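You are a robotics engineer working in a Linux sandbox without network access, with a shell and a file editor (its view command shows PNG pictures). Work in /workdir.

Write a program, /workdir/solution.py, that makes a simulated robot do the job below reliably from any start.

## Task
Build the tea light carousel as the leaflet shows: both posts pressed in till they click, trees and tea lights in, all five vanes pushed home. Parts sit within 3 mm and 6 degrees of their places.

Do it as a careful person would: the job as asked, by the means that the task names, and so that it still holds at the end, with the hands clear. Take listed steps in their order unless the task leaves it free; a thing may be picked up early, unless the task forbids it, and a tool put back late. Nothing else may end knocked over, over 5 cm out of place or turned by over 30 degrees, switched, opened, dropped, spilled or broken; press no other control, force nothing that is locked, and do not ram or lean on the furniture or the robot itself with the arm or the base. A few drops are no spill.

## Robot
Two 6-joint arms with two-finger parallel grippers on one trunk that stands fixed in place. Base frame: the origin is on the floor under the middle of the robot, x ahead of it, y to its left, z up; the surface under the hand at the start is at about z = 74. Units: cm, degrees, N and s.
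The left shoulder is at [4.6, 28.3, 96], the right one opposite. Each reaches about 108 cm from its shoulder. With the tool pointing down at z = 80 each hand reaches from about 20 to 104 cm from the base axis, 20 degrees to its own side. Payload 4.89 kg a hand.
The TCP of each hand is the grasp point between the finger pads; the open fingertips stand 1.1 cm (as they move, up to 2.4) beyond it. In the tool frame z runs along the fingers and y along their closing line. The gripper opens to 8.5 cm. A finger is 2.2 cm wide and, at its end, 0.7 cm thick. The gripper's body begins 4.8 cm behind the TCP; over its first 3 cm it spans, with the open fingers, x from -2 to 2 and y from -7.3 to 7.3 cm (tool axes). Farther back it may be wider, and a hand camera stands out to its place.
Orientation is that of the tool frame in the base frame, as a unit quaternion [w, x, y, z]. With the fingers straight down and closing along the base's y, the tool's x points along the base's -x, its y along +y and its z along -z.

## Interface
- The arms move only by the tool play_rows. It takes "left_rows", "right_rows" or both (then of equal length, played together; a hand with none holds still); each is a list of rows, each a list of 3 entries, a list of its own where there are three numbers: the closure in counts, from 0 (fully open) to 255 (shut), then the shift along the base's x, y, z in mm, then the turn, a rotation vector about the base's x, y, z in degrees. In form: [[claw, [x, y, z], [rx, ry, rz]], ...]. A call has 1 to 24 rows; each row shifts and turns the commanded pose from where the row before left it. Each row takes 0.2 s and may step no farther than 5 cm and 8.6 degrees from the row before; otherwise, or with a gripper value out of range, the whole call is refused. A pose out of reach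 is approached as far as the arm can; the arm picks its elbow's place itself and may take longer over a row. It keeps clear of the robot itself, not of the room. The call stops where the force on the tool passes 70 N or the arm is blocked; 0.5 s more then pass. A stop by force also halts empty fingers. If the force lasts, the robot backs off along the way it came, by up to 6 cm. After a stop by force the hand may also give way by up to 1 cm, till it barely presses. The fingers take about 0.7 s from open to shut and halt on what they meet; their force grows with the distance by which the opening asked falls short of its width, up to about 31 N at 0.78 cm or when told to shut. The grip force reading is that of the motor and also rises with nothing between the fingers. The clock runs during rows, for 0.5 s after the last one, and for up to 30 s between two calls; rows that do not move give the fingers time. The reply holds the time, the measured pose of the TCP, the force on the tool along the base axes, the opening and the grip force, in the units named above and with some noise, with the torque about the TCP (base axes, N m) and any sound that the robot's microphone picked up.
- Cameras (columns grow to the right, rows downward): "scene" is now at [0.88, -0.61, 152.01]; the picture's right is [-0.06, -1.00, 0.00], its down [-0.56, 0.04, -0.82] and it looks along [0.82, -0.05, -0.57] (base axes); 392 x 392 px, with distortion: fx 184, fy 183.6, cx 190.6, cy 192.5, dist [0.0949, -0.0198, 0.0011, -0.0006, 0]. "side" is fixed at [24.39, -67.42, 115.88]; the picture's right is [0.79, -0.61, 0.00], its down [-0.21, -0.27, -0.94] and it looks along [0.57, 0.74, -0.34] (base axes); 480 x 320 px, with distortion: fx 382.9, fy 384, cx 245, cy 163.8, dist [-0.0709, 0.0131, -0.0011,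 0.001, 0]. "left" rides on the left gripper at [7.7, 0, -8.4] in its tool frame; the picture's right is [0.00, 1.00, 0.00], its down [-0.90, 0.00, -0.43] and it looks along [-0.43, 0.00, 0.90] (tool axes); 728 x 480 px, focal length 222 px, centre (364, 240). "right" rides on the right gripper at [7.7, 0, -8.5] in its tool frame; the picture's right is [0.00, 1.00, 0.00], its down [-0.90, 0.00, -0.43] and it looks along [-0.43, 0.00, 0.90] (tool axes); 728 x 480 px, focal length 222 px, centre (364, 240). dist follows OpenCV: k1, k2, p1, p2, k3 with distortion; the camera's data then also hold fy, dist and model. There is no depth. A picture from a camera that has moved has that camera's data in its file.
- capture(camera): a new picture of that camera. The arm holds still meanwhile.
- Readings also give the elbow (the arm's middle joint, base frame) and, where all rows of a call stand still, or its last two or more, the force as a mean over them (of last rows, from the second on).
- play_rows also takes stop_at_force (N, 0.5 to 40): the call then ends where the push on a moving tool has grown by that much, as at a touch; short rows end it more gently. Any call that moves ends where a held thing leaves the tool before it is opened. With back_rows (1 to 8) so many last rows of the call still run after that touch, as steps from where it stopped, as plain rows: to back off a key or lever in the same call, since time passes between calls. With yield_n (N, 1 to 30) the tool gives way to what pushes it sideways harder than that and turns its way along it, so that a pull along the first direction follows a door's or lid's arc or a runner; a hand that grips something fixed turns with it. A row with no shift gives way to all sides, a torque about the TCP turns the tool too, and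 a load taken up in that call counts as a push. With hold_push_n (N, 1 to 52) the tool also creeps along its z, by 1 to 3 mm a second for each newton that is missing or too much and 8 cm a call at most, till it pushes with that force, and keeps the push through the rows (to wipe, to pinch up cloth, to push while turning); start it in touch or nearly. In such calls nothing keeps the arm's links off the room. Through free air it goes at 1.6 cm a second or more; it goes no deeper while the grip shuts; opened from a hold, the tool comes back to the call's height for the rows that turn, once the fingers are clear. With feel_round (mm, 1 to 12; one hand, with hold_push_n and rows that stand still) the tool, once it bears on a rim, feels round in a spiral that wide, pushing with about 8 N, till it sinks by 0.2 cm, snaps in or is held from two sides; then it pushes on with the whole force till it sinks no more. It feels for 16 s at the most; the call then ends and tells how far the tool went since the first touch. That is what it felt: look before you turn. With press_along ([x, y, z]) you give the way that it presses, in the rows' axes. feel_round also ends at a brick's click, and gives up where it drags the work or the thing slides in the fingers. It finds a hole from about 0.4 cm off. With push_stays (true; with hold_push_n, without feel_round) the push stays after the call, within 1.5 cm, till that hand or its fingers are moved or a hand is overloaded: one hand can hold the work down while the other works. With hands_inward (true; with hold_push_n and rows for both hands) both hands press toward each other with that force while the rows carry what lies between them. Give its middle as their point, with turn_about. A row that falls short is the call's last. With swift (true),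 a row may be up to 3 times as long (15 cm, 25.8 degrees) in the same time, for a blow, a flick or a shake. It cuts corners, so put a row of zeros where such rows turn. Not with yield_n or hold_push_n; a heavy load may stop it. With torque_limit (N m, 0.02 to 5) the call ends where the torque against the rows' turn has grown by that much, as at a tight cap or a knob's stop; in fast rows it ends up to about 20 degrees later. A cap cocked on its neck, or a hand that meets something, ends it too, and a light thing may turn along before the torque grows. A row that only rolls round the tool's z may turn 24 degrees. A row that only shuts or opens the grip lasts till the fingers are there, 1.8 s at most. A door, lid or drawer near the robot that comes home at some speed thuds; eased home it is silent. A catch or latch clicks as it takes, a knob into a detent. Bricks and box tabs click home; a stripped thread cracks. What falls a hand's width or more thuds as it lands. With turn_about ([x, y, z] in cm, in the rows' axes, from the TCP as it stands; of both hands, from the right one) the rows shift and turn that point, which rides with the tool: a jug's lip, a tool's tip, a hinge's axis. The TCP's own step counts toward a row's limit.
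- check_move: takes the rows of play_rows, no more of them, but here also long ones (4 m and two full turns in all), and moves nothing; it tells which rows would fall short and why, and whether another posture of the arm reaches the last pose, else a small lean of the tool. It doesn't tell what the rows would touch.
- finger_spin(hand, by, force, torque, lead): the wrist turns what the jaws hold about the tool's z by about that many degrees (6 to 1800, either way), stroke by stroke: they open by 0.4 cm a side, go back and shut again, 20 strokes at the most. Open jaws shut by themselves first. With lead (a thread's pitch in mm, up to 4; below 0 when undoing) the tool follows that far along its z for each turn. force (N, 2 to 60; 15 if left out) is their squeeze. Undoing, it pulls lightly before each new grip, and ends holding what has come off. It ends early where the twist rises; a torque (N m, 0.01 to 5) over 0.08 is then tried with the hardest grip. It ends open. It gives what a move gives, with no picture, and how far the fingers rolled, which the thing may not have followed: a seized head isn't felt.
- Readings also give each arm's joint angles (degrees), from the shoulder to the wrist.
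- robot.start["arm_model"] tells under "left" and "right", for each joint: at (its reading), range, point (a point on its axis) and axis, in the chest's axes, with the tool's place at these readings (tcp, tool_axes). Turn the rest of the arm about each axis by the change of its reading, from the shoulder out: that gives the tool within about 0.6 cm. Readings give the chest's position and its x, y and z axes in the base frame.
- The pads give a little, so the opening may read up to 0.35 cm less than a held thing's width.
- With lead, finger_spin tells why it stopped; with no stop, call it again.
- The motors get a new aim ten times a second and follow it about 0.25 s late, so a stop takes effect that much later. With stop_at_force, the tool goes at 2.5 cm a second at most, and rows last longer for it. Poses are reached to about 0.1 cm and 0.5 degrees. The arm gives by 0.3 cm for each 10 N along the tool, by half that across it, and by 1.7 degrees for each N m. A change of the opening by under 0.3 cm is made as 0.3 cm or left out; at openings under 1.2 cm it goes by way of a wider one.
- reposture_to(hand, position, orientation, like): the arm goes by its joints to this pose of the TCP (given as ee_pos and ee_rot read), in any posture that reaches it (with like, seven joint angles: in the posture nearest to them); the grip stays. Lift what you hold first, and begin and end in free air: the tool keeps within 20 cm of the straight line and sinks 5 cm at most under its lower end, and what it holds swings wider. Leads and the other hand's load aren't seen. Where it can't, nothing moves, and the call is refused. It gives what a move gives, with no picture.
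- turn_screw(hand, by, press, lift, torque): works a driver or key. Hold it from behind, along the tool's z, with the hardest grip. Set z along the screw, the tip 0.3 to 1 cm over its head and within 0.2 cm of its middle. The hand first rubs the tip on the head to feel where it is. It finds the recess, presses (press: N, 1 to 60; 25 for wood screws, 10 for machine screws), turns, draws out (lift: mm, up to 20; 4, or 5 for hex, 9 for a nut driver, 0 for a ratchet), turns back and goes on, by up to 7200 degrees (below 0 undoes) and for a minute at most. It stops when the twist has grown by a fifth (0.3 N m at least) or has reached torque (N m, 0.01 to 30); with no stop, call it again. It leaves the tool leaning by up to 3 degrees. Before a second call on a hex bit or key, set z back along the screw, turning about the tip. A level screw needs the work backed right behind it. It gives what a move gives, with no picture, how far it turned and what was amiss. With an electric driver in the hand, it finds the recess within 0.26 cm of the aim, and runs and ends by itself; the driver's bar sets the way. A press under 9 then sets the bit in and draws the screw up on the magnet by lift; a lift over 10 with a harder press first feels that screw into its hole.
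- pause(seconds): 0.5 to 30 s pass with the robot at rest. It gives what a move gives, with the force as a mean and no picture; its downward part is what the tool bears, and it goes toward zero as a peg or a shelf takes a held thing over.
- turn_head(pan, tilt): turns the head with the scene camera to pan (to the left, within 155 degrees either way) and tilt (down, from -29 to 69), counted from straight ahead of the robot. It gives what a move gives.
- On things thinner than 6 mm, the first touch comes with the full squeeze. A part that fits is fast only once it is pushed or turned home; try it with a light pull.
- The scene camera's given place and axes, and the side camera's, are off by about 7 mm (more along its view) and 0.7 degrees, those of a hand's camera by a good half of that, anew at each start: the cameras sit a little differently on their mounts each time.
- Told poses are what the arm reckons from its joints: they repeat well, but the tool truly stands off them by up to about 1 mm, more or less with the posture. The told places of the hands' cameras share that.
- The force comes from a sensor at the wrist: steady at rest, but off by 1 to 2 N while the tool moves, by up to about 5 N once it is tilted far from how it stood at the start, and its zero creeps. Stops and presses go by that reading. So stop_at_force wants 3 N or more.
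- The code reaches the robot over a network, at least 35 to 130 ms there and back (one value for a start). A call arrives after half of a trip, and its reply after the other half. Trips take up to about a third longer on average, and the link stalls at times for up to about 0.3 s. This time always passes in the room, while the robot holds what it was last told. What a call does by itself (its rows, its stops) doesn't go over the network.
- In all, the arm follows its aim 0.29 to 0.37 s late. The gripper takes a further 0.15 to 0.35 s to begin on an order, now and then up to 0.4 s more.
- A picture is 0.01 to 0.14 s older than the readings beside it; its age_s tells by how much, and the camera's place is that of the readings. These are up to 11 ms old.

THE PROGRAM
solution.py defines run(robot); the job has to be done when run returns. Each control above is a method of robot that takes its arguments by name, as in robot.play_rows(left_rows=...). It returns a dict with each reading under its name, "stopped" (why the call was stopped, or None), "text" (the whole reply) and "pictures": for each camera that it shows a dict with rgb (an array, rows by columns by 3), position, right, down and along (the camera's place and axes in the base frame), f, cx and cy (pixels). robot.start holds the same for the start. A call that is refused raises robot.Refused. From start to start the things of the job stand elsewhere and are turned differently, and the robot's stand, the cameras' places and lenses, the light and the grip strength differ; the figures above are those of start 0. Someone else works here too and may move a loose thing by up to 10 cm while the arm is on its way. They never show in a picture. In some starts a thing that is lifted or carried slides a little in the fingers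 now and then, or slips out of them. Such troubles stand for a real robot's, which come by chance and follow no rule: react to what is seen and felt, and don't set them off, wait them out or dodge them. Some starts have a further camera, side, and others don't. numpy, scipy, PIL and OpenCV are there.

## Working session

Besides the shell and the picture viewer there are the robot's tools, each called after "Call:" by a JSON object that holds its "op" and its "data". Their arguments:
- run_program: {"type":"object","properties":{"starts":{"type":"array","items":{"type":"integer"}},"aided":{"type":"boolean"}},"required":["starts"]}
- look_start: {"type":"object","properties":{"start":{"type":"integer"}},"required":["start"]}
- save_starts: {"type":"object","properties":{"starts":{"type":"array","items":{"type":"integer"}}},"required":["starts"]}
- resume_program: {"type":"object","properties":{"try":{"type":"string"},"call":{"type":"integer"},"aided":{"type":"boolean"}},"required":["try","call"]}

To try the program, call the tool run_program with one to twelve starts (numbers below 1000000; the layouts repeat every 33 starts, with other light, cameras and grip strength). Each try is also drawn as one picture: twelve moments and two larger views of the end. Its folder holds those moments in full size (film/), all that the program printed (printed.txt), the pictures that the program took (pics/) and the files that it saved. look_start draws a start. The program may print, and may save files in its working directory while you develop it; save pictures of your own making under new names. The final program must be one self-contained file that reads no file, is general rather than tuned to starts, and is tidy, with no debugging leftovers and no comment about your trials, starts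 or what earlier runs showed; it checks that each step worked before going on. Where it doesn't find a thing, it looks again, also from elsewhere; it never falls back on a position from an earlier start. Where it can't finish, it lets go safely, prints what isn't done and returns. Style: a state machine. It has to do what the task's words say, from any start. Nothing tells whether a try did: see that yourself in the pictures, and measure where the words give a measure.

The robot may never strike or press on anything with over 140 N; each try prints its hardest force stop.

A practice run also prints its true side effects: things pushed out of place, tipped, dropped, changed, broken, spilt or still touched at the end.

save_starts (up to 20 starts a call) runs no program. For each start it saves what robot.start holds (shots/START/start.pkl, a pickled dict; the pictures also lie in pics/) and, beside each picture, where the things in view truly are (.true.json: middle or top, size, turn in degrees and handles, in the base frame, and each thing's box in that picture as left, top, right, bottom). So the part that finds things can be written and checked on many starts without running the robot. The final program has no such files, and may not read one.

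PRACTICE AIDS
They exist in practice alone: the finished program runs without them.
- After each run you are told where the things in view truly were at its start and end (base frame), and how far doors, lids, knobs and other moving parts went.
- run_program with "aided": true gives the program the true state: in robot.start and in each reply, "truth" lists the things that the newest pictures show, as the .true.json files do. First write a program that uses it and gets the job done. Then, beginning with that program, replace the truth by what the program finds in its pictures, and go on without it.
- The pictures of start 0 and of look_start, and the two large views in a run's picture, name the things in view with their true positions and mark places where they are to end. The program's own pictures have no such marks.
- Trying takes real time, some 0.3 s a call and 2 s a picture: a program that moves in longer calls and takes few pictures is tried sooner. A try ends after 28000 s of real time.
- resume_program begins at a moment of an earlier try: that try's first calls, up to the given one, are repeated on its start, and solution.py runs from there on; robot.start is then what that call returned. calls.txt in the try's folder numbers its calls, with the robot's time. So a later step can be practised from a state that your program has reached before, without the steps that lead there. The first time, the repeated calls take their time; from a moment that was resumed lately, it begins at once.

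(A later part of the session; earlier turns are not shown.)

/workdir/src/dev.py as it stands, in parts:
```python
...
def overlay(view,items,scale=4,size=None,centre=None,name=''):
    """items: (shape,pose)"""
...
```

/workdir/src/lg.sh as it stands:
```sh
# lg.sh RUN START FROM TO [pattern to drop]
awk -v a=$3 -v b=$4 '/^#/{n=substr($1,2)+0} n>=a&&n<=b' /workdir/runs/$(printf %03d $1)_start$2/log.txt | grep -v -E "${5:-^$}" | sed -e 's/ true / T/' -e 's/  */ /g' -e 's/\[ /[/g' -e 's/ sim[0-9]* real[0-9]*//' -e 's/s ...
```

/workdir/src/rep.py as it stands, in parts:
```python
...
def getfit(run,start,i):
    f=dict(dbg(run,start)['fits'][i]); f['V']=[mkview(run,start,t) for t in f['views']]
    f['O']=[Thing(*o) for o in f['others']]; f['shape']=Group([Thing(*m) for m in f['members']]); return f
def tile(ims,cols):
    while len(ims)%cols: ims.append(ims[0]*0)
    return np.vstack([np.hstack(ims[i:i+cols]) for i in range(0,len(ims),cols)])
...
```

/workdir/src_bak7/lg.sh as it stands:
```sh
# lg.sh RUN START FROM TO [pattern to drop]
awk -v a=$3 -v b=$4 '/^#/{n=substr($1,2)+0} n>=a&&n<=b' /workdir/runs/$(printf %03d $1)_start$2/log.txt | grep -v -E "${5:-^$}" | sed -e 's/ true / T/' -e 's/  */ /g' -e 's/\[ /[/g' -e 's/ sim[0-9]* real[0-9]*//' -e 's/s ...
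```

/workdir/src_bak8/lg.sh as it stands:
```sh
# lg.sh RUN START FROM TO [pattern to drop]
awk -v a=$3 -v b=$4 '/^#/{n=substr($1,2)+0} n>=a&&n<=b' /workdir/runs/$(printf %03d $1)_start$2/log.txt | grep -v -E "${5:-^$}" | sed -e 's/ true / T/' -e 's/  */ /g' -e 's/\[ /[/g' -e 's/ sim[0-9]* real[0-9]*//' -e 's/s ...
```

```bash
cd /workdir/src; bash lg.sh 51 28 850 935 '^    #' 170 | head -70; python3 t_sw.py 51 28 | cut -c1-170
```

```text
#863 TURN_HUB #869 RELEASE #872 CHECK  f268 best base+3 v[874, 877] s0.57 [83.73 0.2 76.38] t0.2 y-0 d[-0.13 -0.04 0.03] r0.2 T[83.8 0. 76.4] t0 y-89.0
 f269 best hub+5 v[874, 877] s0.45 [83.76 0.13 93.32] t2.9 y125 d[0.01 -0.02 -0.07] r2.9 T[83.8 0. 93.4] t3 y54.0
 f270 fit vane v[874, 877] s0.76 [88.9 -1.52 93.02] t31.9 y-17 d[0.1 0.14 0.02] r3.4 T[88.9 -1.6 93.1] t32 y-17.0
 f271 settle vane v[874, 877] s0.77 [88.9 -1.56 93.07] t31.2 y-16 d[0.1 0.1 0.08] r4.9 T[88.9 -1.6 93.1] t32 y-17.0
#877 CHOOSE  plan right vane [88.8 -1.67 93. ] -> [84.96 -0.28 93.29] cost 0.8 pitch 6
#877 INSPECT  f272 best base+3 v[879, 881] s0.77 [83.73 0.09 76.29] t0.2 y1 d[-0. -0.11 -0.09] r0.7 
 f273 best turntable+2 v[879, 881] s0.75 [83.79 0.04 78.52] t0.3 y92 d[0.08 0.01 -0. ] r2.8 T[83.8 0. 78.6] t0 y-87.0
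 f274 fit tree v[879, 881] s0.81 [83.9 -2.86 80.53] t0.4 y92 d[-0. -0.01 0.02] r0.1 T[83.9 -2.9 80.5] t0 y-57.0
 f275 fit tree v[879, 881] s0.81 [83.66 2.96 80.5 ] t0.5 y92 d[0.01 0.01 0. ] r0.2 T[83.7 2.9 80.5] t0 y53.0
 f276 fit light v[879, 881] s0.67 [76.92 0.06 77.9 ] t0.2 y1 d[0.09 0.04 0. ] r0.0 T[76.9 0. 77.7] t0 y-174.0
 f277 fit light v[879, 881] s0.66 [90.65 -0.05 77.88] t0.2 y1 d[0.02 -0.2 -0. ] r0.0 T[90.6 0.1 77.7] t0 y161.0
 f278 best base+3 v[883, 885] s0.44 [83.6 0.16 76.24] t0.2 y1 d[-0.13 0.07 -0.05] r0.7 T[83.8 0. 76.4] t0 y-89.0
 f279 best hub+5 v[883, 885] s0.45 [83.77 0.18 93.25] t2.0 y125 d[0.02 0.15 0.02] r1.4 T[83.8 0. 93.4] t3 y54.0
 f280 best base+3 v[887, 889] s0.70 [83.69 0.13 76.24] t0.2 y1 d[-0.05 0.04 -0.05] r0.0 T[83.8 0. 76.4] t0 y-89.0
 f281 fit hub v[887, 889] s0.39 [83.72 0.08 93.3 ] t2.2 y1 d[0.04 -0.1 0.1 ] r2.3 T[83.8 0. 93.4] t3 y54.0
 f282 settle hub v[887, 889] s0.38 [83.71 0.07 93.32] t2.2 y147 d[0.01 0. 0.14] r21.2 T[83.8 0. 93.4] t3 y54.0
 f283 best base+3 v[891, 893] s0.73 [83.71 0.1 76.23] t0.1 y0 d[0.02 -0.03 -0. ] r0.2 T[83.8 0. 76.4] t0 y-89.0
 f284 fit hub v[891, 893] s0.39 [83.72 0.04 93.3 ] t2.4 y1 d[0.01 -0.12 0.11] r2.5 T[83.8 0. 93.4] t3 y54.0
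 f285 settle hub v[891, 893] s0.43 [83.67 0.05 93.38] t1.3 y-164 d[-0.05 0. 0.21] r70.2 T[83.8 0. 93.4] t3 y54.0
#893 SURVEY #918 IDENTIFY  f286 best base+3 v[918, 905, 912, 899] s0.49 [83.68 0.05 76.2 ] t0.1 y1 d[-0.03 -0.05 -0.03] r0.2 T[83.8 0. 76.4] t0 y-89.0
 f287 settle vane v[918, 905, 912, 899] s0.59 [87.06 4.47 93.22] t32.2 y52 d[0.1 0.14 0.06] r1.9 T[87.2 4.5 93.3] t33 y52.0
 f288 settle vane v[905, 918, 899, 903] s0.54 [78.07 -1.6 92.98] t26.6 y-166 d[-0.52 -0.1 0.04] r2.9 T[78.1 -1.6 93.1] t27 y-166.0
 f289 settle vane v[905, 918, 899, 912] s0.51 [88.86 -1.56 93. ] t34.9 y-17 d[0.08 0.14 0.14] r3.5 T[88.9 -1.6 93.1] t32 y-17.0
 f290 settle vane v[905, 918, 899, 903] s0.61 [83.59 -5.49 92.82] t29.2 y-92 d[-0.02 -0.19 0.09] r1.4 T[83.7 -5.6 92.9] t29 y-92.0
 f291 settle hub v[905, 918, 912, 899] s0.41 [108.66 0.66 77. ] t21.5 y40 d[2.22 -0.26 -0.68] r22.5 T[83.8 0. 93.4] t3 y54.0
 f292 settle hub v[899, 905, 918, 897] s0.50 [107.54 -13.8 80.04] t59.2 y89 d[0.14 -0.27 -0.84] r38.1 T[83.8 0. 93.4] t3 y54.0
 f293 settle hub v[899, 905, 918, 897] s0.50 [109.44 -14.89 77.86] t29.0 y0 d[0.92 -0.23 -2.56] r72.1 T[83.8 0. 93.4] t3 y54.0
 f294 settle hub v[905, 918, 912, 899] s0.44 [107.43 0.66 77.85] t36.1 y91 d[2.99 -0.25 -1.83] r40.2 T[83.8 0. 93.4] t3 y54.0
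 f295 settle hub v[899, 905, 918, 897] s0.47 [107.33 -13.71 80.31] t53.3 y-127 d[1.93 -1.24 -1.37] r80.6 T[83.8 0. 93.4] t3 y54.0
 f296 settle hub v[899, 905, 918, 897] s0.51 [109.01 -15.32 79.1 ] t55.8 y-29 d[2.17 -0.41 -2.58] r65.1 T[83.8 0. 93.4] t3 y54.0
 f297 settle hub v[899, 905, 897, 918] s0.55 [109.78 -14.46 77.23] t44.9 y-100 d[2.21 0.86 -1.65] r39.2 T[83.8 0. 93.4] t3 y54.0
 f298 settle hub v[905, 918, 899, 912] s0.43 [108.5 0.36 80.81] t53.6 y129 d[1.58 0.9 -1.61] r67.1 T[83.8 0. 93.4] t3 y54.0
 f299 settle vane v[918, 912, 905, 916] s0.76 [83.43 7.72 89.12] t9.0 y89 d[-0.37 -0.18 0.42] r9.0 T[83.5 7.8 89.2] t10 y89.0
 f300 settle vane v[918, 905, 899, 903] s0.54 [78.07 -1.6 92.98] t26.6 y-166 d[0.07 -0.29 -0.57] r11.2 T[78.1 -1.6 93.1] t27 y-166.0
 f301 settle vane v[905, 918, 899, 903] s0.61 [83.59 -5.49 92.82] t29.1 y-92 d[0.19 0.01 0.52] r7.4 T[83.7 -5.6 92.9] t29 y-92.0
 f302 settle vane v[918, 905, 912, 916] s0.42 [80.35 6.64 77.33] t24.3 y4 d[0.09 0.39 0.29] r11.0 T[83.5 7.8 89.2] t10 y89.0
 f303 settle vane v[905, 918, 899, 912] s0.51 [88.86 -1.56 93. ] t34.9 y-17 d[-0.09 0.27 0.3 ] r9.6 T[88.9 -1.6 93.1] t32 y-17.0
 f304 settle vane v[918, 905, 912, 899] s0.52 [86.25 4.86 77.68] t10.9 y123 d[0.01 -0.29 -1.77] r26.2 T[83.5 7.8 89.2] t10 y89.0
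 f305 settle vane v[918, 905, 912, 899] s0.59 [87.06 4.47 93.22] t32.2 y52 d[0.1 -0.68 -0.33] r16.3 T[87.2 4.5 93.3] t33 y52.0
 f306 settle vane v[918, 905, 912, 899] s0.62 [84.01 3.55 86.43] t26.4 y79 d[0.3 -0.44 -0.72] r34.2 T[83.5 7.8 89.2] t10 y89.0
 !!! SETBACK in IDENTIFY 1
#918 RECOVER #918 INSPECT  f307 best base+3 v[920, 922] s0.70 [83.67 0.01 76.22] t0.1 y1 d[-0.01 -0.04 0.02] r0.0 T[83.8 0. 76.4] t0 y-89.0
 f308 best turntable+2 v[920, 922] s0.80 [83.69 -0.03 78.46] t0.3 y92 d[-0.04 0.01 0.01] r0.2 T[83.8 0. 78.6] t0 y-87.0
 f309 fit tree v[920, 922] s0.83 [83.81 -2.92 80.44] t0.7 y92 d[0.01 0. -0.02] r0.4 T[83.9 -2.9 80.5] t0 y-57.0
 f310 fit tree v[920, 922] s0.81 [83.55 2.86 80.45] t0.6 y92 d[-0. -0.01 0.01] r0.3 T[83.7 2.9 80.5] t0 y53.0
 f311 fit light v[920, 922] s0.71 [76.95 -0.08 77.82] t0.1 y1 d[0.18 -0.02 0. ] r0.0 T[76.9 0. 77.7] t0 y-174.0
 f312 fit light v[920, 922] s0.73 [90.51 0.07 77.83] t0.1 y1 d[-0.06 -0. -0. ] r0.0 T[90.6 0.1 77.7] t0 y161.0
#922 SURVEY 
START 28
  #556 v 0.76 e[-0.   0.1 -0.1] t30.7/29 dy1 | h 0.57 e[-0.   0.1 -0.1] t0.8/0 dy0 | first z0.02 s-0.02 contact d0.27 | at 9/11 z-0.15 s0.04 d0.28 -> ALIG
  #569 v 0.77 e[-0.1  0.1 -0.1] t30.6/29 dy0 | h 0.59 e[ 0.   0.  -0.1] t0.8/1 dy-1 | first z0.50 s-0.01 contact d0.05 | at 11/18 z0.25 s0.02 d1.33 -> TURN
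  #617 v 0.69 e[-0.1  0.1 -0. ] t33.9/33 dy1 | h 0.61 e[ 0.   0.  -0.1] t4.1/4 dy1 | first z0.10 s-0.07 contact d0.38 | at 10/12 z-0.14 s-0.03 d0.43 -> ALIG
  #631 v 0.67 e[-0.2  0.2 -0.1] t34.3/33 dy0 | h 0.61 e[-0.1  0.1 -0.1] t4.1/4 dy0 | first z0.45 s-0.04 contact d0.29 | at 7/18 z0.34 s-0.04 d1.62 -> TURN
  #679 v 0.69 e[-0.1  0.1 -0.1] t33.3/31 dy0 | h 0.74 e[-0.1  0.1 -0.1] t4.3/5 dy1 | first z0.05 s-0.05 contact d0.20 | at 9/11 z-0.20 s0.02 d0.23 -> ALIG
  #692 v 0.69 e[-0.1  0.1 -0. ] t33.7/31 dy0 | h 0.71 e[ 0.   0.1 -0.1] t4.3/5 dy-1 | first z0.43 s-0.02 contact d1.31 | at 7/13 z0.43 s-0.06 d1.31 -> TURN
  #737 v 0.69 e[-0.1  0.1 -0.1] t31.9/32 dy0 | h 0.71 e[-0.   0.1 -0.1] t5.0/5 dy0 | first z0.08 s-0.05 contact d1.55 | at 6/14 z0.04 s-0.05 d1.55 -> TURN
  #782 v 0.74 e[-0.1  0.1 -0.1] t29.1/29 dy0 | h 0.62 e[ 0.   0.1 -0.1] t3.8/4 dy0 | first z0.09 s-0.05 contact d0.13 | at 8/10 z-0.21 s-0.02 d0.14 -> ALIG
  #794 v 0.72 e[-0.   0.1 -0.1] t29.5/29 dy0 | h 0.60 e[ 0.1  0.1 -0.1] t3.8/6 dy-3 | first z0.44 s0.03 contact d0.07 | at 19/22 z-0.12 s0.01 d0.60 -> ALIG
  #820 v 0.73 e[-0.   0.1 -0.1] t29.5/29 dy0 | h 0.53 e[ 0.1  0.2 -0.1] t3.8/5 dy1 | first z0.57 s-0.15 contact d0.11 | at 16/18 z-0.25 s-0.21 d0.19 -> ALIG
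  #840 v 0.74 e[-0.   0.1 -0.1] t29.3/29 dy-1 | h 0.49 e[ 0.   0.2 -0.1] t3.8/3 dy2 | first z0.55 s0.12 contact d0.25 | at 17/23 z-0.14 s0.12 d1.22 -> TURN
```

```bash
cd /workdir/src; cat > t_g1.py <<'E'
from rep import *
ims=[]
for i in (269,279,281):
    f=getfit(51,28,i)
    for v in f['V']: ims.append(overlay(v,[(f['shape'],f['pose'])],scale=None,size=(620,440),name='f%d'%i))
cv2.imwrite('/workdir/v/o.png',tile(ims,2))
E
python3 t_g1.py; for r in 047 048 051; do for d in /workdir/runs/${r}_start*; do echo -n "$r ${d##*start}: "; grep -oE "best hub\+5 v\[[0-9, ]*\] s[0-9.]+" $d/log.txt | awk '{printf "%s ", $NF}'; echo; done; done
```

```text
047 12: s0.63 s0.65 s0.67 s0.67 s0.69 
047 13: s0.74 s0.65 
047 14: s0.71 s0.72 
047 15: s0.67 s0.65 s0.68 s0.72 s0.73 
047 7: s0.58 s0.58 s0.67 s0.68 s0.70 s0.68 s0.68 
047 8: s0.73 s0.76 
048 16: s0.58 s0.58 s0.61 s0.63 s0.68 s0.68 s0.74 
048 17: s0.62 s0.62 s0.62 s0.62 s0.67 s0.69 
048 18: s0.71 s0.69 s0.75 s0.78 
048 19: 
048 20: s0.64 s0.65 s0.70 s0.71 s0.73 
048 21: s0.68 s0.65 s0.69 s0.70 s0.72 
051 19: 
051 25: s0.67 s0.69 s0.76 
051 26: s0.68 s0.71 s0.77 
051 27: 
051 28: s0.45 s0.45 
051 29: s0.66 s0.64 s0.70 s0.76 s0.76 
```

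View /workdir/v/o.png

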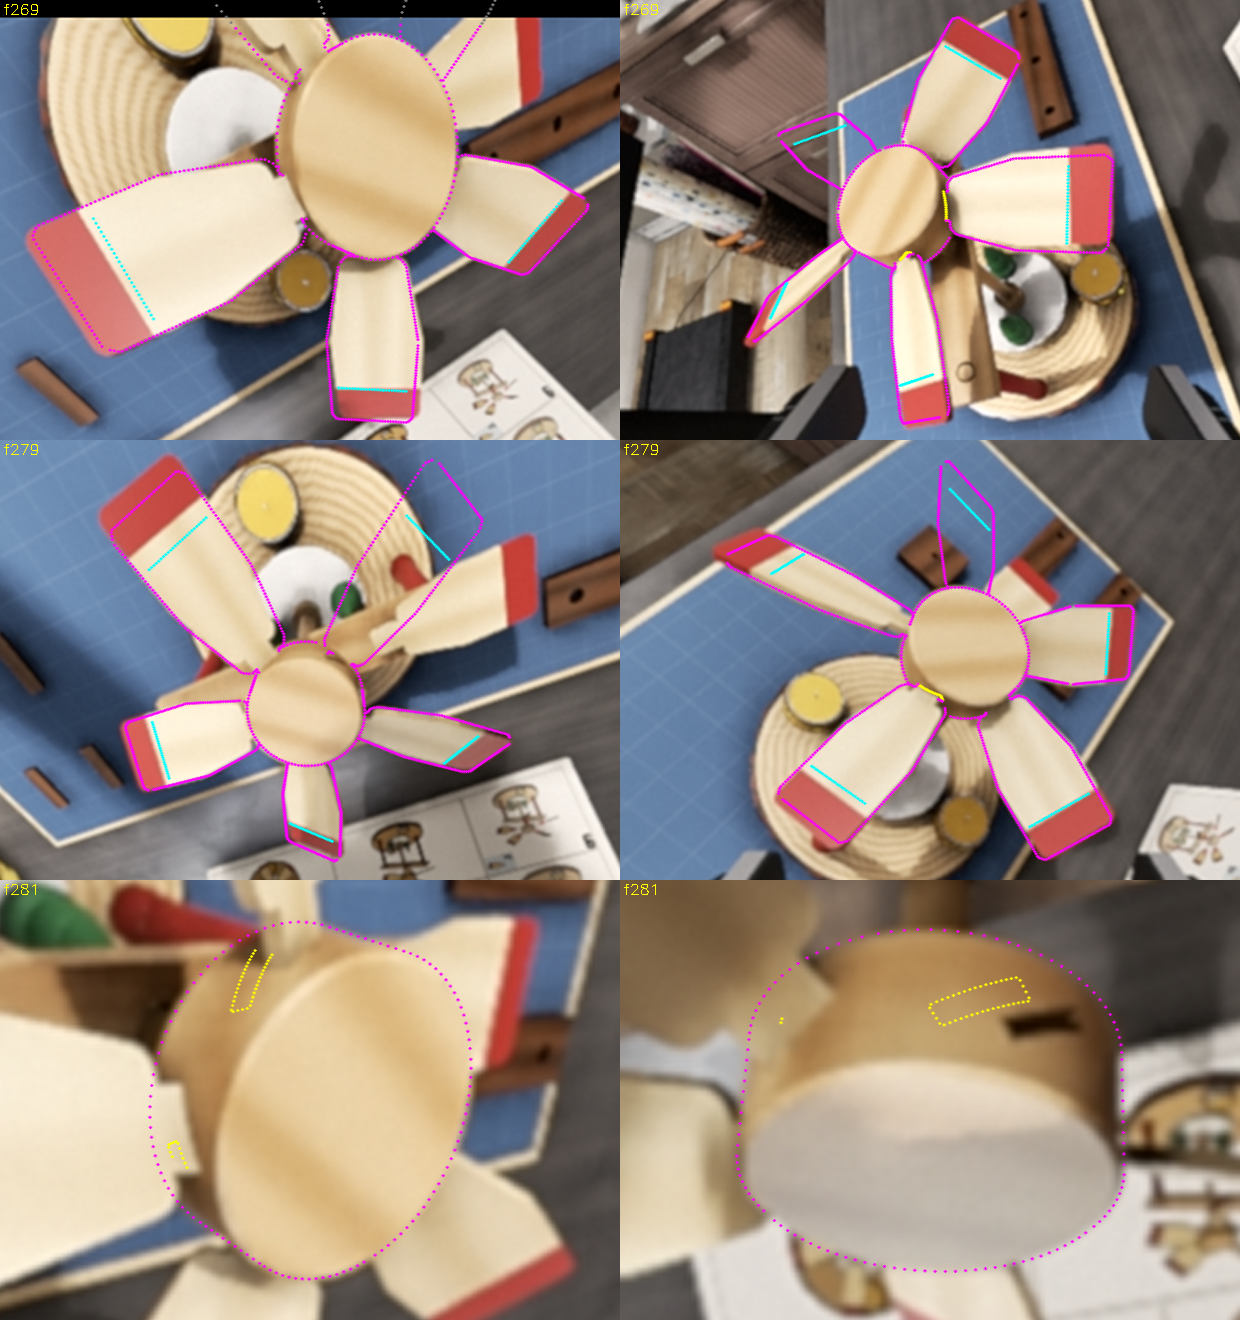

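```bash
cd /workdir/src; cat t_v5.py; python3 t_v5.py 51 28 | cut -c1-170; python3 t_v5.py 51 19 | cut -c1-170; python3 t_v5.py 51 25 | cut -c1-170
```

```text
exec(open('/workdir/src/rep.py').read())
run,start=int(sys.argv[1]),int(sys.argv[2]); D=dbg(run,start); seen=set()
C=np.array([(x,y,z) for x in (0,8.2) for y in (-1.8,1.8) for z in (-.15,.15)])
for i,f in enumerate(D['fits']):
    if f['state'] in('PICK','ALIGN') and f['members'][0][0]=='vane' and not np.allclose(f['members'][0][1],np.eye(4)):
        B=f['pose']@f['members'][0][1]; m=carry(B,(4.1,0,0)); n=f['views'][0][0]
        t=min((t for t in f['truth'] if 'vane' in t['name']),key=lambda t:np.linalg.norm(m-t['centre']))
        z=carry(B,C)[:,2]; ih=inverse(f['views'][0][2])@B
        print(i,n,f['state'],'s%.2f'%f['support'],'est z%.2f ext%.2f y%.1f t%.1f'%(m[2],np.ptp(z),heading(B[:3,0]),angle_between(B[:3,2],UP)),'| true z%.1f ext%.1f y%.0f t%d'%(t['centre'][2],np.ptp(t['foot_top_z']),t['yaw'],t['tilt']),'| tip in tool',ih[:3,3],'w',f['views'][0][4])
197 553 PICK s0.73 est z78.26 ext0.47 y-0.8 t1.5 | true z78.3 ext0.3 y-1 t0 | tip in tool [5.79302735 0.0987743  1.12722108] w 3.64
198 556 ALIGN s0.76 est z93.21 ext2.15 y-83.2 t30.7 | true z93.3 ext2.0 y-84 t29 | tip in tool [5.75589936 0.0796152  1.15992849] w 3.64
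200 569 ALIGN s0.77 est z93.12 ext2.12 y-83.6 t30.6 | true z93.2 ext2.0 y-84 t29 | tip in tool [5.7523403  0.06550654 1.16045586] w 3.6
213 614 PICK s0.73 est z78.38 ext0.43 y-0.2 t1.8 | true z78.4 ext0.4 y0 t1 | tip in tool [ 5.80514338 -0.00861408  1.04827373] w 3.6
214 617 ALIGN s0.69 est z93.09 ext2.45 y-57.5 t33.9 | true z93.1 ext2.2 y-58 t33 | tip in tool [ 5.79468431 -0.00523078  1.06521914] w 3.6
216 631 ALIGN s0.67 est z93.03 ext2.43 y-58.0 t34.3 | true z93.1 ext2.3 y-58 t33 | tip in tool [5.80316953 0.00615254 1.06553957] w 3.6
229 676 PICK s0.61 est z78.22 ext0.52 y-0.6 t2.0 | true z78.2 ext0.3 y0 t1 | tip in tool [5.69052569 0.02879254 1.16476226] w 3.6
230 679 ALIGN s0.69 est z93.53 ext2.55 y-57.0 t33.3 | true z93.6 ext2.6 y-57 t31 | tip in tool [5.66141635 0.02240286 1.16945553] w 3.6
232 692 ALIGN s0.69 est z93.56 ext2.61 y-57.0 t33.7 | true z93.6 ext2.6 y-57 t31 | tip in tool [5.66709434 0.02501852 1.17050943] w 3.6
245 734 PICK s0.67 est z78.23 ext0.44 y-0.3 t1.4 | true z78.3 ext0.4 y0 t1 | tip in tool [ 5.67596691 -0.00424019  1.17929982] w 3.6
246 737 ALIGN s0.69 est z93.83 ext2.79 y-57.8 t31.9 | true z93.9 ext2.8 y-58 t32 | tip in tool [ 5.67287205 -0.00602822  1.19039837] w 3.6
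259 779 PICK s0.71 est z78.16 ext0.40 y-0.2 t0.8 | true z78.2 ext0.3 y0 t0 | tip in tool [5.80608165 0.00202143 1.08741468] w 3.6
260 782 ALIGN s0.74 est z93.72 ext2.52 y-57.9 t29.1 | true z93.8 ext2.6 y-58 t29 | tip in tool [ 5.80239916 -0.00151645  1.1019705 ] w 3.6
262 794 ALIGN s0.72 est z93.69 ext2.58 y-57.9 t29.5 | true z93.8 ext2.6 y-58 t29 | tip in tool [5.80453138 0.00221372 1.10280234] w 3.6
264 820 ALIGN s0.73 est z93.71 ext2.51 y-57.8 t29.5 | true z93.8 ext2.4 y-58 t29 | tip in tool [5.79443221 0.0143786  1.10034838] w 3.6
266 840 ALIGN s0.74 est z93.73 ext2.54 y-57.7 t29.3 | true z93.8 ext2.5 y-57 t29 | tip in tool [5.79103879 0.01613391 1.10052026] w 3.6
133 362 PICK s0.76 est z78.33 ext0.49 y-0.3 t1.5 | true z78.3 ext0.3 y0 t0 | tip in tool [ 5.93691165 -0.02389855  1.11898534] w 3.6
134 365 ALIGN s0.72 est z93.20 ext2.11 y-59.6 t30.3 | true z93.1 ext2.5 y-61 t30 | tip in tool [ 5.91517222 -0.00491641  1.13619951] w 3.6
136 380 ALIGN s0.72 est z93.28 ext2.12 y-59.6 t30.3 | true z93.2 ext2.5 y-61 t30 | tip in tool [5.91301371 0.00017194 1.13565484] w 3.6
138 400 ALIGN s0.71 est z93.31 ext2.17 y-59.3 t30.8 | true z93.1 ext2.5 y-61 t30 | tip in tool [5.91816144 0.01162534 1.13058254] w 3.6
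140 422 ALIGN s0.72 est z93.26 ext2.10 y-59.4 t30.2 | true z93.1 ext2.5 y-61 t29 | tip in tool [5.9119673  0.0025798  1.13487781] w 3.6
142 444 ALIGN s0.70 est z93.18 ext2.09 y-59.4 t30.6 | true z93.1 ext2.5 y-61 t30 | tip in tool [5.91424727 0.01227113 1.13197066] w 3.6
185 557 PICK s0.73 est z78.22 ext0.44 y-0.2 t1.0 | true z78.2 ext0.3 y0 t0 | tip in tool [5.83000373 0.01055162 1.20582352] w 3.6
186 560 ALIGN s0.71 est z93.24 ext2.46 y-50.1 t34.4 | true z93.3 ext2.3 y-50 t33 | tip in tool [5.8222202  0.00387636 1.22022042] w 3.6
199 604 PICK s0.65 est z78.32 ext0.49 y-0.3 t2.0 | true z78.3 ext0.3 y0 t0 | tip in tool [5.82659631 0.00651229 1.22537037] w 3.6
200 607 ALIGN s0.70 est z93.48 ext2.43 y-57.2 t35.0 | true z93.5 ext2.4 y-57 t33 | tip in tool [ 5.80853151 -0.00037511  1.23771764] w 3.6
202 621 ALIGN s0.71 est z93.44 ext2.49 y-57.2 t34.8 | true z93.4 ext2.5 y-57 t33 | tip in tool [ 5.81410651 -0.00179241  1.23968503] w 3.6
215 671 PICK s0.77 est z78.29 ext0.48 y-0.3 t1.4 | true z78.2 ext0.3 y0 t0 | tip in tool [ 5.87931151 -0.02902848  1.14800669] w 3.6
216 674 ALIGN s0.69 est z93.96 ext2.73 y-57.4 t31.2 | true z93.9 ext2.8 y-58 t30 | tip in tool [ 5.86663631 -0.02864693  1.1629536 ] w 3.6
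218 687 ALIGN s0.69 est z93.97 ext2.78 y-57.4 t31.7 | true z94.0 ext2.9 y-58 t31 | tip in tool [ 5.86252743 -0.02698744  1.16458033] w 3.6
220 707 ALIGN s0.70 est z94.00 ext2.77 y-57.9 t31.4 | true z93.8 ext3.3 y-60 t31 | tip in tool [5.93436537 0.00575343 1.19051814] w 3.6
222 729 ALIGN s0.70 est z93.96 ext2.77 y-57.5 t31.4 | true z93.7 ext3.3 y-60 t31 | tip in tool [5.93398151 0.00424989 1.19102507] w 3.6
224 751 ALIGN s0.69 est z93.94 ext2.73 y-57.5 t31.6 | true z93.7 ext3.3 y-60 t32 | tip in tool [5.93247121 0.003021   1.19049116] w 3.6
226 782 ALIGN s0.73 est z93.94 ext2.74 y-57.5 t31.3 | true z93.8 ext3.1 y-59 t31 | tip in tool [5.9084419  0.01595915 1.1881414 ] w 3.6
228 806 ALIGN s0.72 est z94.01 ext2.74 y-57.4 t31.4 | true z93.9 ext3.1 y-59 t31 | tip in tool [5.90855651 0.00800726 1.18811655] w 3.6
230 830 ALIGN s0.74 est z76.60 ext0.34 y-0.3 t0.3 | true z76.4 ext0.9 y0 t4 | tip in tool [5.92047786 0.00912754 1.16280035] w 3.6
151 412 PICK s0.75 est z78.28 ext0.45 y-0.2 t1.7 | true z78.3 ext0.3 y0 t1 | tip in tool [ 5.84774553 -0.00281613  1.20747558] w 3.61
152 415 ALIGN s0.75 est z93.29 ext2.14 y-60.2 t30.5 | true z93.3 ext2.0 y-61 t28 | tip in tool [ 5.8342541  -0.01037416  1.22060281] w 3.61
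165 457 PICK s0.73 est z78.33 ext0.48 y-0.4 t1.9 | true z78.3 ext0.3 y0 t1 | tip in tool [ 5.86075796 -0.01663021  1.08688897] w 3.61
166 460 ALIGN s0.71 est z93.17 ext2.43 y-56.7 t34.3 | true z93.2 ext2.3 y-57 t33 | tip in tool [ 5.83523826 -0.0123747   1.10191704] w 3.61
168 475 ALIGN s0.72 est z93.21 ext2.42 y-57.2 t34.7 | true z93.2 ext2.2 y-58 t33 | tip in tool [ 5.83103287 -0.01052393  1.10275067] w 3.61
181 523 PICK s0.61 est z78.23 ext0.37 y-0.6 t0.5 | true z78.3 ext0.3 y-1 t0 | tip in tool [5.86748138 0.01159515 1.26867448] w 3.61
182 526 ALIGN s0.73 est z93.53 ext2.43 y-56.0 t34.4 | true z93.6 ext2.4 y-56 t34 | tip in tool [5.86340595 0.00833737 1.28035686] w 3.61
195 568 PICK s0.74 est z78.20 ext0.36 y-0.2 t0.4 | true z78.2 ext0.3 y0 t0 | tip in tool [ 5.85805695 -0.04030519  1.29614385] w 3.61
196 571 ALIGN s0.74 est z93.97 ext2.78 y-58.1 t32.1 | true z94.1 ext2.7 y-58 t32 | tip in tool [ 5.84793377 -0.03848288  1.31028868] w 3.61
209 613 PICK s0.80 est z78.20 ext0.41 y-0.0 t1.1 | true z78.2 ext0.3 y0 t0 | tip in tool [ 5.9596951  -0.02948653  1.23282791] w 3.61
210 616 ALIGN s0.77 est z94.04 ext2.73 y-56.5 t29.8 | true z94.1 ext2.8 y-57 t29 | tip in tool [ 5.93891595 -0.02981914  1.25373454] w 3.61
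```

```bash
cd /workdir/src; python3 t_sw.py 51 19 25 26 29 | cut -c1-175
```

```text
START 19
  #365 v 0.72 e[-0.1 -0.   0.1] t30.3/30 dy1 | h 0.53 e[ 0.1  0.  -0.1] t0.6/0 dy1 | first z0.03 s-0.00 contact d0.51 | at 11/13 z-0.27 s0.02 d0.56 -> ALIG
  #380 v 0.72 e[-0.  -0.   0.1] t30.3/30 dy1 | h 0.51 e[ 0.1  0.  -0.1] t0.6/2 dy-1 | first z0.43 s0.04 contact d0.25 | at 16/18 z-0.27 s0.04 d0.26 -> ALIG
  #400 v 0.71 e[-0.1 -0.1  0.2] t30.8/30 dy2 | h 0.45 e[ 0.1  0.  -0.1] t0.6/2 dy-1 | first z0.42 s-0.09 contact d0.27 | at 18/20 z-0.30 s-0.07 d0.40 -> ALIG
  #422 v 0.72 e[-0.1 -0.   0.2] t30.2/29 dy2 | h 0.49 e[ 0.1 -0.  -0.1] t0.6/2 dy-2 | first z0.46 s0.18 contact d0.25 | at 18/20 z-0.28 s0.18 d0.38 -> ALIG
  #444 v 0.70 e[-0.1  0.   0.1] t30.6/30 dy2 | h 0.53 e[ 0.1 -0.  -0.1] t0.6/1 dy-2 | first z0.87 s0.05 contact d0.30 | at 12/17 z0.57 s0.02 d1.11 -> TURN
  #560 v 0.71 e[-0.  -0.  -0.1] t34.4/33 dy0 | h 0.68 e[-0.   0.1 -0. ] t4.5/4 dy0 | first z0.09 s0.01 contact d1.72 | at 6/16 z0.07 s0.01 d1.85 -> TURN
  #607 v 0.70 e[ 0.  0. -0.] t35.0/33 dy0 | h 0.55 e[ 0.  0. -0.] t5.1/5 dy1 | first z0.08 s-0.02 contact d0.45 | at 10/12 z-0.19 s-0.02 d0.46 -> ALIG
  #621 v 0.71 e[-0.  0.  0.] t34.8/33 dy0 | h 0.54 e[ 0.1  0.  -0. ] t5.1/5 dy-1 | first z0.52 s0.03 contact d0.16 | at 13/22 z0.12 s0.05 d1.53 -> TURN
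  #674 v 0.69 e[-0.   0.1  0.1] t31.2/30 dy1 | h 0.55 e[ 0.1 -0.  -0. ] t4.7/6 dy1 | first z0.06 s0.04 contact d0.25 | at 9/11 z-0.20 s0.05 d0.30 -> ALIG
  #687 v 0.69 e[-0.  0. -0.] t31.7/31 dy1 | h 0.43 e[ 0.1 -0.  -0. ] t4.7/6 dy-1 | first z0.45 s0.05 contact d0.26 | at 16/18 z-0.26 s0.04 d0.31 -> ALIG
  #707 v 0.70 e[-0.2 -0.   0.2] t31.4/31 dy2 | h 0.40 e[ 0.1 -0.1 -0. ] t4.7/5 dy-3 | first z0.55 s-0.08 contact d0.37 | at 18/20 z-0.28 s-0.09 d0.42 -> ALIG
  #729 v 0.70 e[-0.1 -0.   0.3] t31.4/31 dy3 | h 0.41 e[ 0.1 -0.  -0. ] t4.7/5 dy-2 | first z0.52 s0.10 contact d0.37 | at 18/20 z-0.29 s0.15 d0.45 -> ALIG
  #751 v 0.69 e[-0.2 -0.   0.2] t31.6/32 dy2 | h 0.45 e[ 0.1 -0.  -0. ] t4.7/5 dy-3 | first z0.88 s-0.06 contact d0.37 | at 16/29 z0.42 s0.03 d0.75 -> ALIG
  #782 v 0.73 e[-0.2 -0.   0.1] t31.3/31 dy1 | h 0.50 e[ 0.1  0.  -0. ] t4.7/6 dy-7 | first z0.67 s-0.29 contact d0.20 | at 20/22 z-0.13 s-0.32 d0.38 -> ALIG
  #806 v 0.72 e[-0.2 -0.   0.1] t31.4/31 dy2 | h 0.46 e[ 0.2  0.  -0. ] t4.7/6 dy-2 | first z0.58 s0.28 contact d0.24 | at 19/21 z-0.27 s0.27 d0.30 -> RECO
START 25
  #415 v 0.75 e[-0. -0. -0.] t30.5/28 dy1 | h 0.61 e[ 0. -0. -0.] t0.6/0 dy0 | first z0.01 s0.01 contact d1.76 | at 6/15 z0.00 s-0.01 d1.76 -> TURN
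  #460 v 0.71 e[-0.  0. -0.] t34.3/33 dy0 | h 0.67 e[ 0.1  0.  -0. ] t4.5/4 dy0 | first z0.01 s-0.02 contact d0.58 | at 11/13 z-0.22 s0.01 d0.58 -> ALIG
  #475 v 0.72 e[ 0. -0.  0.] t34.7/33 dy1 | h 0.66 e[ 0.1 -0.1 -0. ] t4.6/4 dy-1 | first z0.40 s-0.03 contact d0.43 | at 11/22 z0.20 s0.00 d1.80 -> TURN
  #526 v 0.73 e[ 0.1  0.  -0.1] t34.4/34 dy0 | h 0.67 e[ 0.1 -0.1 -0.1] t4.8/5 dy0 | first z0.11 s-0.03 contact d1.78 | at 6/15 z0.08 s-0.03 d1.78 -> TURN
  #571 v 0.74 e[ 0.  -0.  -0.1] t32.1/32 dy0 | h 0.65 e[ 0. -0. -0.] t5.2/5 dy0 | first z0.05 s-0.03 contact d1.55 | at 7/14 z0.08 s-0.05 d1.55 -> TURN
  #616 v 0.77 e[ 0.1 -0.1 -0.1] t29.8/29 dy1 | h 0.60 e[ 0. -0. -0.] t5.3/6 dy0 | first z0.03 s-0.07 contact d1.50 | at 7/14 z0.04 s0.01 d1.50 -> TURN
START 26
  #420 v 0.81 e[-0.1  0.1 -0.2] t30.2/29 dy0 | h 0.55 e[-0.1  0.  -0.1] t0.1/0 dy0 | first z0.07 s-0.07 contact d1.71 | at 6/15 z0.10 s-0.11 d1.71 -> TURN
  #467 v 0.74 e[-0.   0.  -0.1] t34.6/36 dy0 | h 0.67 e[-0.1  0.  -0.1] t4.5/4 dy1 | first z-0.03 s0.00 contact d1.76 | at 7/15 z-0.02 s-0.06 d1.76 -> TURN
  #566 v 0.74 e[-0.  -0.  -0.2] t33.7/33 dy0 | h 0.69 e[-0.   0.  -0.1] t4.3/5 dy1 | first z0.02 s0.01 contact d1.84 | at 6/16 z0.01 s-0.03 d1.84 -> TURN
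  #614 v 0.76 e[-0.  -0.  -0.2] t31.6/31 dy0 | h 0.66 e[-0.1  0.  -0.1] t4.7/5 dy1 | first z-0.03 s-0.07 contact d1.60 | at 7/14 z0.07 s-0.08 d1.60 -> TURN
  #661 v 0.78 e[-0.   0.  -0.1] t29.3/30 dy0 | h 0.62 e[-0.1 -0.1 -0.1] t2.5/3 dy0 | first z0.01 s0.01 contact d1.59 | at 6/14 z-0.05 s-0.00 d1.59 -> TURN
START 29
  #431 v 0.74 e[-0.1  0.  -0.1] t29.9/31 dy0 | h 0.64 e[-0.1 -0.  -0.1] t0.3/0 dy0 | first z0.00 s0.04 contact d1.79 | at 6/15 z0.06 s-0.03 d1.79 -> TURN
  #477 v 0.76 e[-0.1  0.  -0. ] t33.8/35 dy1 | h 0.73 e[-0.  0. -0.] t3.9/4 dy1 | first z0.07 s-0.06 contact d1.82 | at 7/16 z0.08 s-0.02 d1.82 -> TURN
  #525 v 0.78 e[-0.1  0.  -0. ] t33.9/34 dy1 | h 0.76 e[-0.1  0.  -0. ] t4.7/5 dy0 | first z0.07 s-0.08 contact d1.74 | at 6/15 z0.07 s-0.09 d1.74 -> TURN
  #573 v 0.74 e[-0.1  0.  -0. ] t31.5/31 dy0 | h 0.73 e[-0.1 -0.1 -0.1] t4.3/5 dy1 | first z0.04 s-0.09 contact d0.55 | at 11/13 z-0.25 s-0.07 d0.56 -> ALIG
  #588 v 0.76 e[-0.   0.  -0.1] t31.5/31 dy0 | h 0.73 e[-0.  -0.  -0.1] t4.3/6 dy0 | first z0.46 s0.01 contact d0.22 | at 18/24 z-0.19 s-0.04 d1.05 -> TURN
  #647 v 0.78 e[-0.1  0.  -0. ] t29.0/28 dy0 | h 0.70 e[-0.   0.  -0.1] t5.3/6 dy0 | first z0.07 s0.02 contact d1.58 | at 7/14 z0.10 s-0.02 d1.58 -> TURN
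```

```bash
cd /workdir/src; cat > t_g2.py <<'E'
from rep import *
ims=[]
for i in map(int,sys.argv[3:]):
    f=getfit(int(sys.argv[1]),int(sys.argv[2]),i)
    for v in f['V']: ims.append(overlay(v,[(f['shape'],f['pose'])],scale=3.3,size=(330,700),name='f%d'%i))
cv2.imwrite('/workdir/v/o.png',tile(ims,4))
E
python3 t_g2.py 51 19 133 134 218 220
```

```text
(no output)
```

View /workdir/v/o.png

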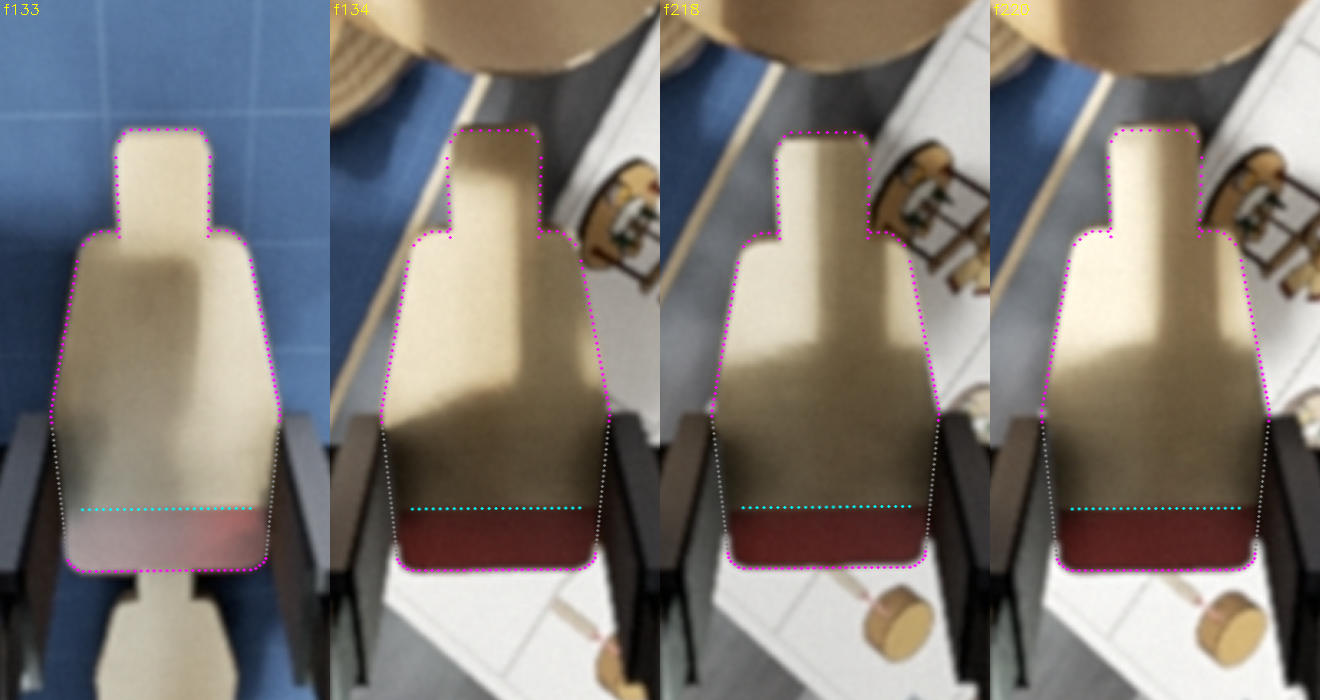

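```bash
cd /workdir/src; cat t_rad.py; python3 t_rad.py 51 28 | cut -c1-150 | head -30; python3 t_rad.py 51 19 | cut -c1-150 | head -22; grep -h "plan .* vane" /workdir/runs/0{47,48,51}_start*/log.txt | awk '{print $2, $NF}' | sort | uniq -c
```

```text
import pickle,sys,numpy as np
D=pickle.load(open('/workdir/runs/%03d_start%s/dbg.pkl'%(int(sys.argv[1]),sys.argv[2]),'rb'))
hi=int(sys.argv[3]) if len(sys.argv)>3 else 9999
seen=set();names={}
for f in D['fits']:
    n=max(v[0] for v in f['views'])
    if n in seen or n>hi or f['state'] in('FIND','PICK','IDENTIFY'): continue
    T=f['truth']; hub=[t for t in T if t['name'].endswith('hub')]
    if not hub or hub[0]['centre'][2]<90: continue
    seen.add(n); h=np.array(hub[0]['centre']); row={}
    for t in T:
        if 'vane' in t['name'] and t['centre'][2]>90:
            d=np.array(t['centre'])-h
            row[round(np.degrees(np.arctan2(d[1],d[0]))-hub[0]['yaw']+360+0)%360]=(np.linalg.norm(d),d[2])
    print(n,f['state'][:5],'t%s'%hub[0]['tilt'],' '.join('%d:%.2f/%.1f'%(k,*row[k]) for k in sorted(row)))
530 ALIGN t0 
539 CHECK t0 
543 AIM t0 
556 ALIGN t0 1:7.46/-0.1
569 ALIGN t1 0:7.87/-0.2
599 CHECK t4 1:5.43/-0.5
603 AIM t4 1:5.43/-0.5
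617 ALIGN t4 1:5.43/-0.5 72:7.69/-0.3
631 ALIGN t4 0:5.43/-0.5 73:7.72/-0.3
662 CHECK t5 73:5.42/-0.4 359:5.46/-0.6
666 AIM t5 73:5.42/-0.4 359:5.46/-0.6
679 ALIGN t5 72:5.48/-0.4 145:7.60/0.2 359:5.46/-0.6
692 ALIGN t5 72:5.36/-0.5 144:7.71/0.2 359:5.38/-0.6
719 CHECK t5 71:5.47/-0.7 144:5.39/-0.2 359:5.34/-0.4
724 AIM t5 71:5.47/-0.7 144:5.39/-0.2 359:5.34/-0.4
737 ALIGN t5 71:5.47/-0.7 144:5.39/-0.2 216:7.56/0.5 359:5.34/-0.4
765 CHECK t4 71:5.45/-0.5 143:5.35/-0.5 216:5.33/0.0 359:5.44/-0.1
769 AIM t4 71:5.45/-0.5 143:5.35/-0.5 216:5.33/0.0 359:5.44/-0.1
782 ALIGN t4 71:5.46/-0.6 143:5.35/-0.5 216:5.33/0.0 289:7.61/0.4 359:5.44/-0.1
794 ALIGN t6 69:5.45/-0.6 142:5.38/-0.6 215:5.34/0.0 287:7.64/0.4 358:5.48/0.0
820 ALIGN t5 1:5.56/0.3 141:5.75/-0.9 215:5.40/-0.5 292:7.42/0.4
840 ALIGN t3 141:5.84/-0.6 215:5.39/-0.4 291:7.39/0.4 358:5.49/0.1
877 CHECK t3 142:5.93/-0.3 215:5.62/-0.5 289:5.35/-0.3 359:5.64/-0.1
881 INSPE t3 142:5.93/-0.3 215:5.62/-0.5 289:5.35/-0.3 359:5.64/-0.1
885 INSPE t3 142:5.93/-0.3 215:5.62/-0.5 289:5.35/-0.3 359:5.64/-0.1
889 INSPE t3 142:5.93/-0.3 215:5.62/-0.5 289:5.35/-0.3 359:5.64/-0.1
893 INSPE t3 142:5.93/-0.3 215:5.62/-0.5 289:5.35/-0.3 359:5.64/-0.1
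922 INSPE t4 142:5.92/-0.1 214:5.55/-0.5 289:5.39/-0.5 359:5.65/-0.2
1024 AIM t5 215:5.61/-0.3 287:5.52/-0.7 359:5.68/-0.5
338 ALIGN t1 
347 CHECK t0 
352 AIM t0 
365 ALIGN t0 146:7.69/-0.3
380 ALIGN t2 145:7.96/-0.2
400 ALIGN t2 145:7.61/-0.3
422 ALIGN t2 143:7.78/-0.3
444 ALIGN t1 142:7.86/-0.3
473 CHECK t4 143:5.74/-0.7
477 CHECK t4 143:5.74/-0.7
481 INSPE t4 143:5.74/-0.7
485 INSPE t4 143:5.74/-0.7
542 GAUGE t4 143:5.29/-0.5
547 AIM t4 143:5.29/-0.5
560 ALIGN t4 143:5.30/-0.6 216:7.59/-0.1
590 CHECK t5 142:5.35/-0.5 215:5.35/-0.5
594 AIM t5 142:5.35/-0.5 215:5.35/-0.5
607 ALIGN t5 143:5.35/-0.5 216:5.35/-0.5 289:7.66/0.1
621 ALIGN t5 142:5.33/-0.6 215:5.29/-0.5 288:7.93/0.0
657 CHECK t5 143:5.46/-0.6 216:5.42/-0.6 288:5.39/-0.1
661 AIM t5 143:5.46/-0.6 216:5.42/-0.6 288:5.39/-0.1
674 ALIGN t6 1:7.81/0.5 143:5.46/-0.6 216:5.43/-0.7 288:5.39/-0.1
      3 left 12
     18 left 6
      6 right 12
    117 right 6
```

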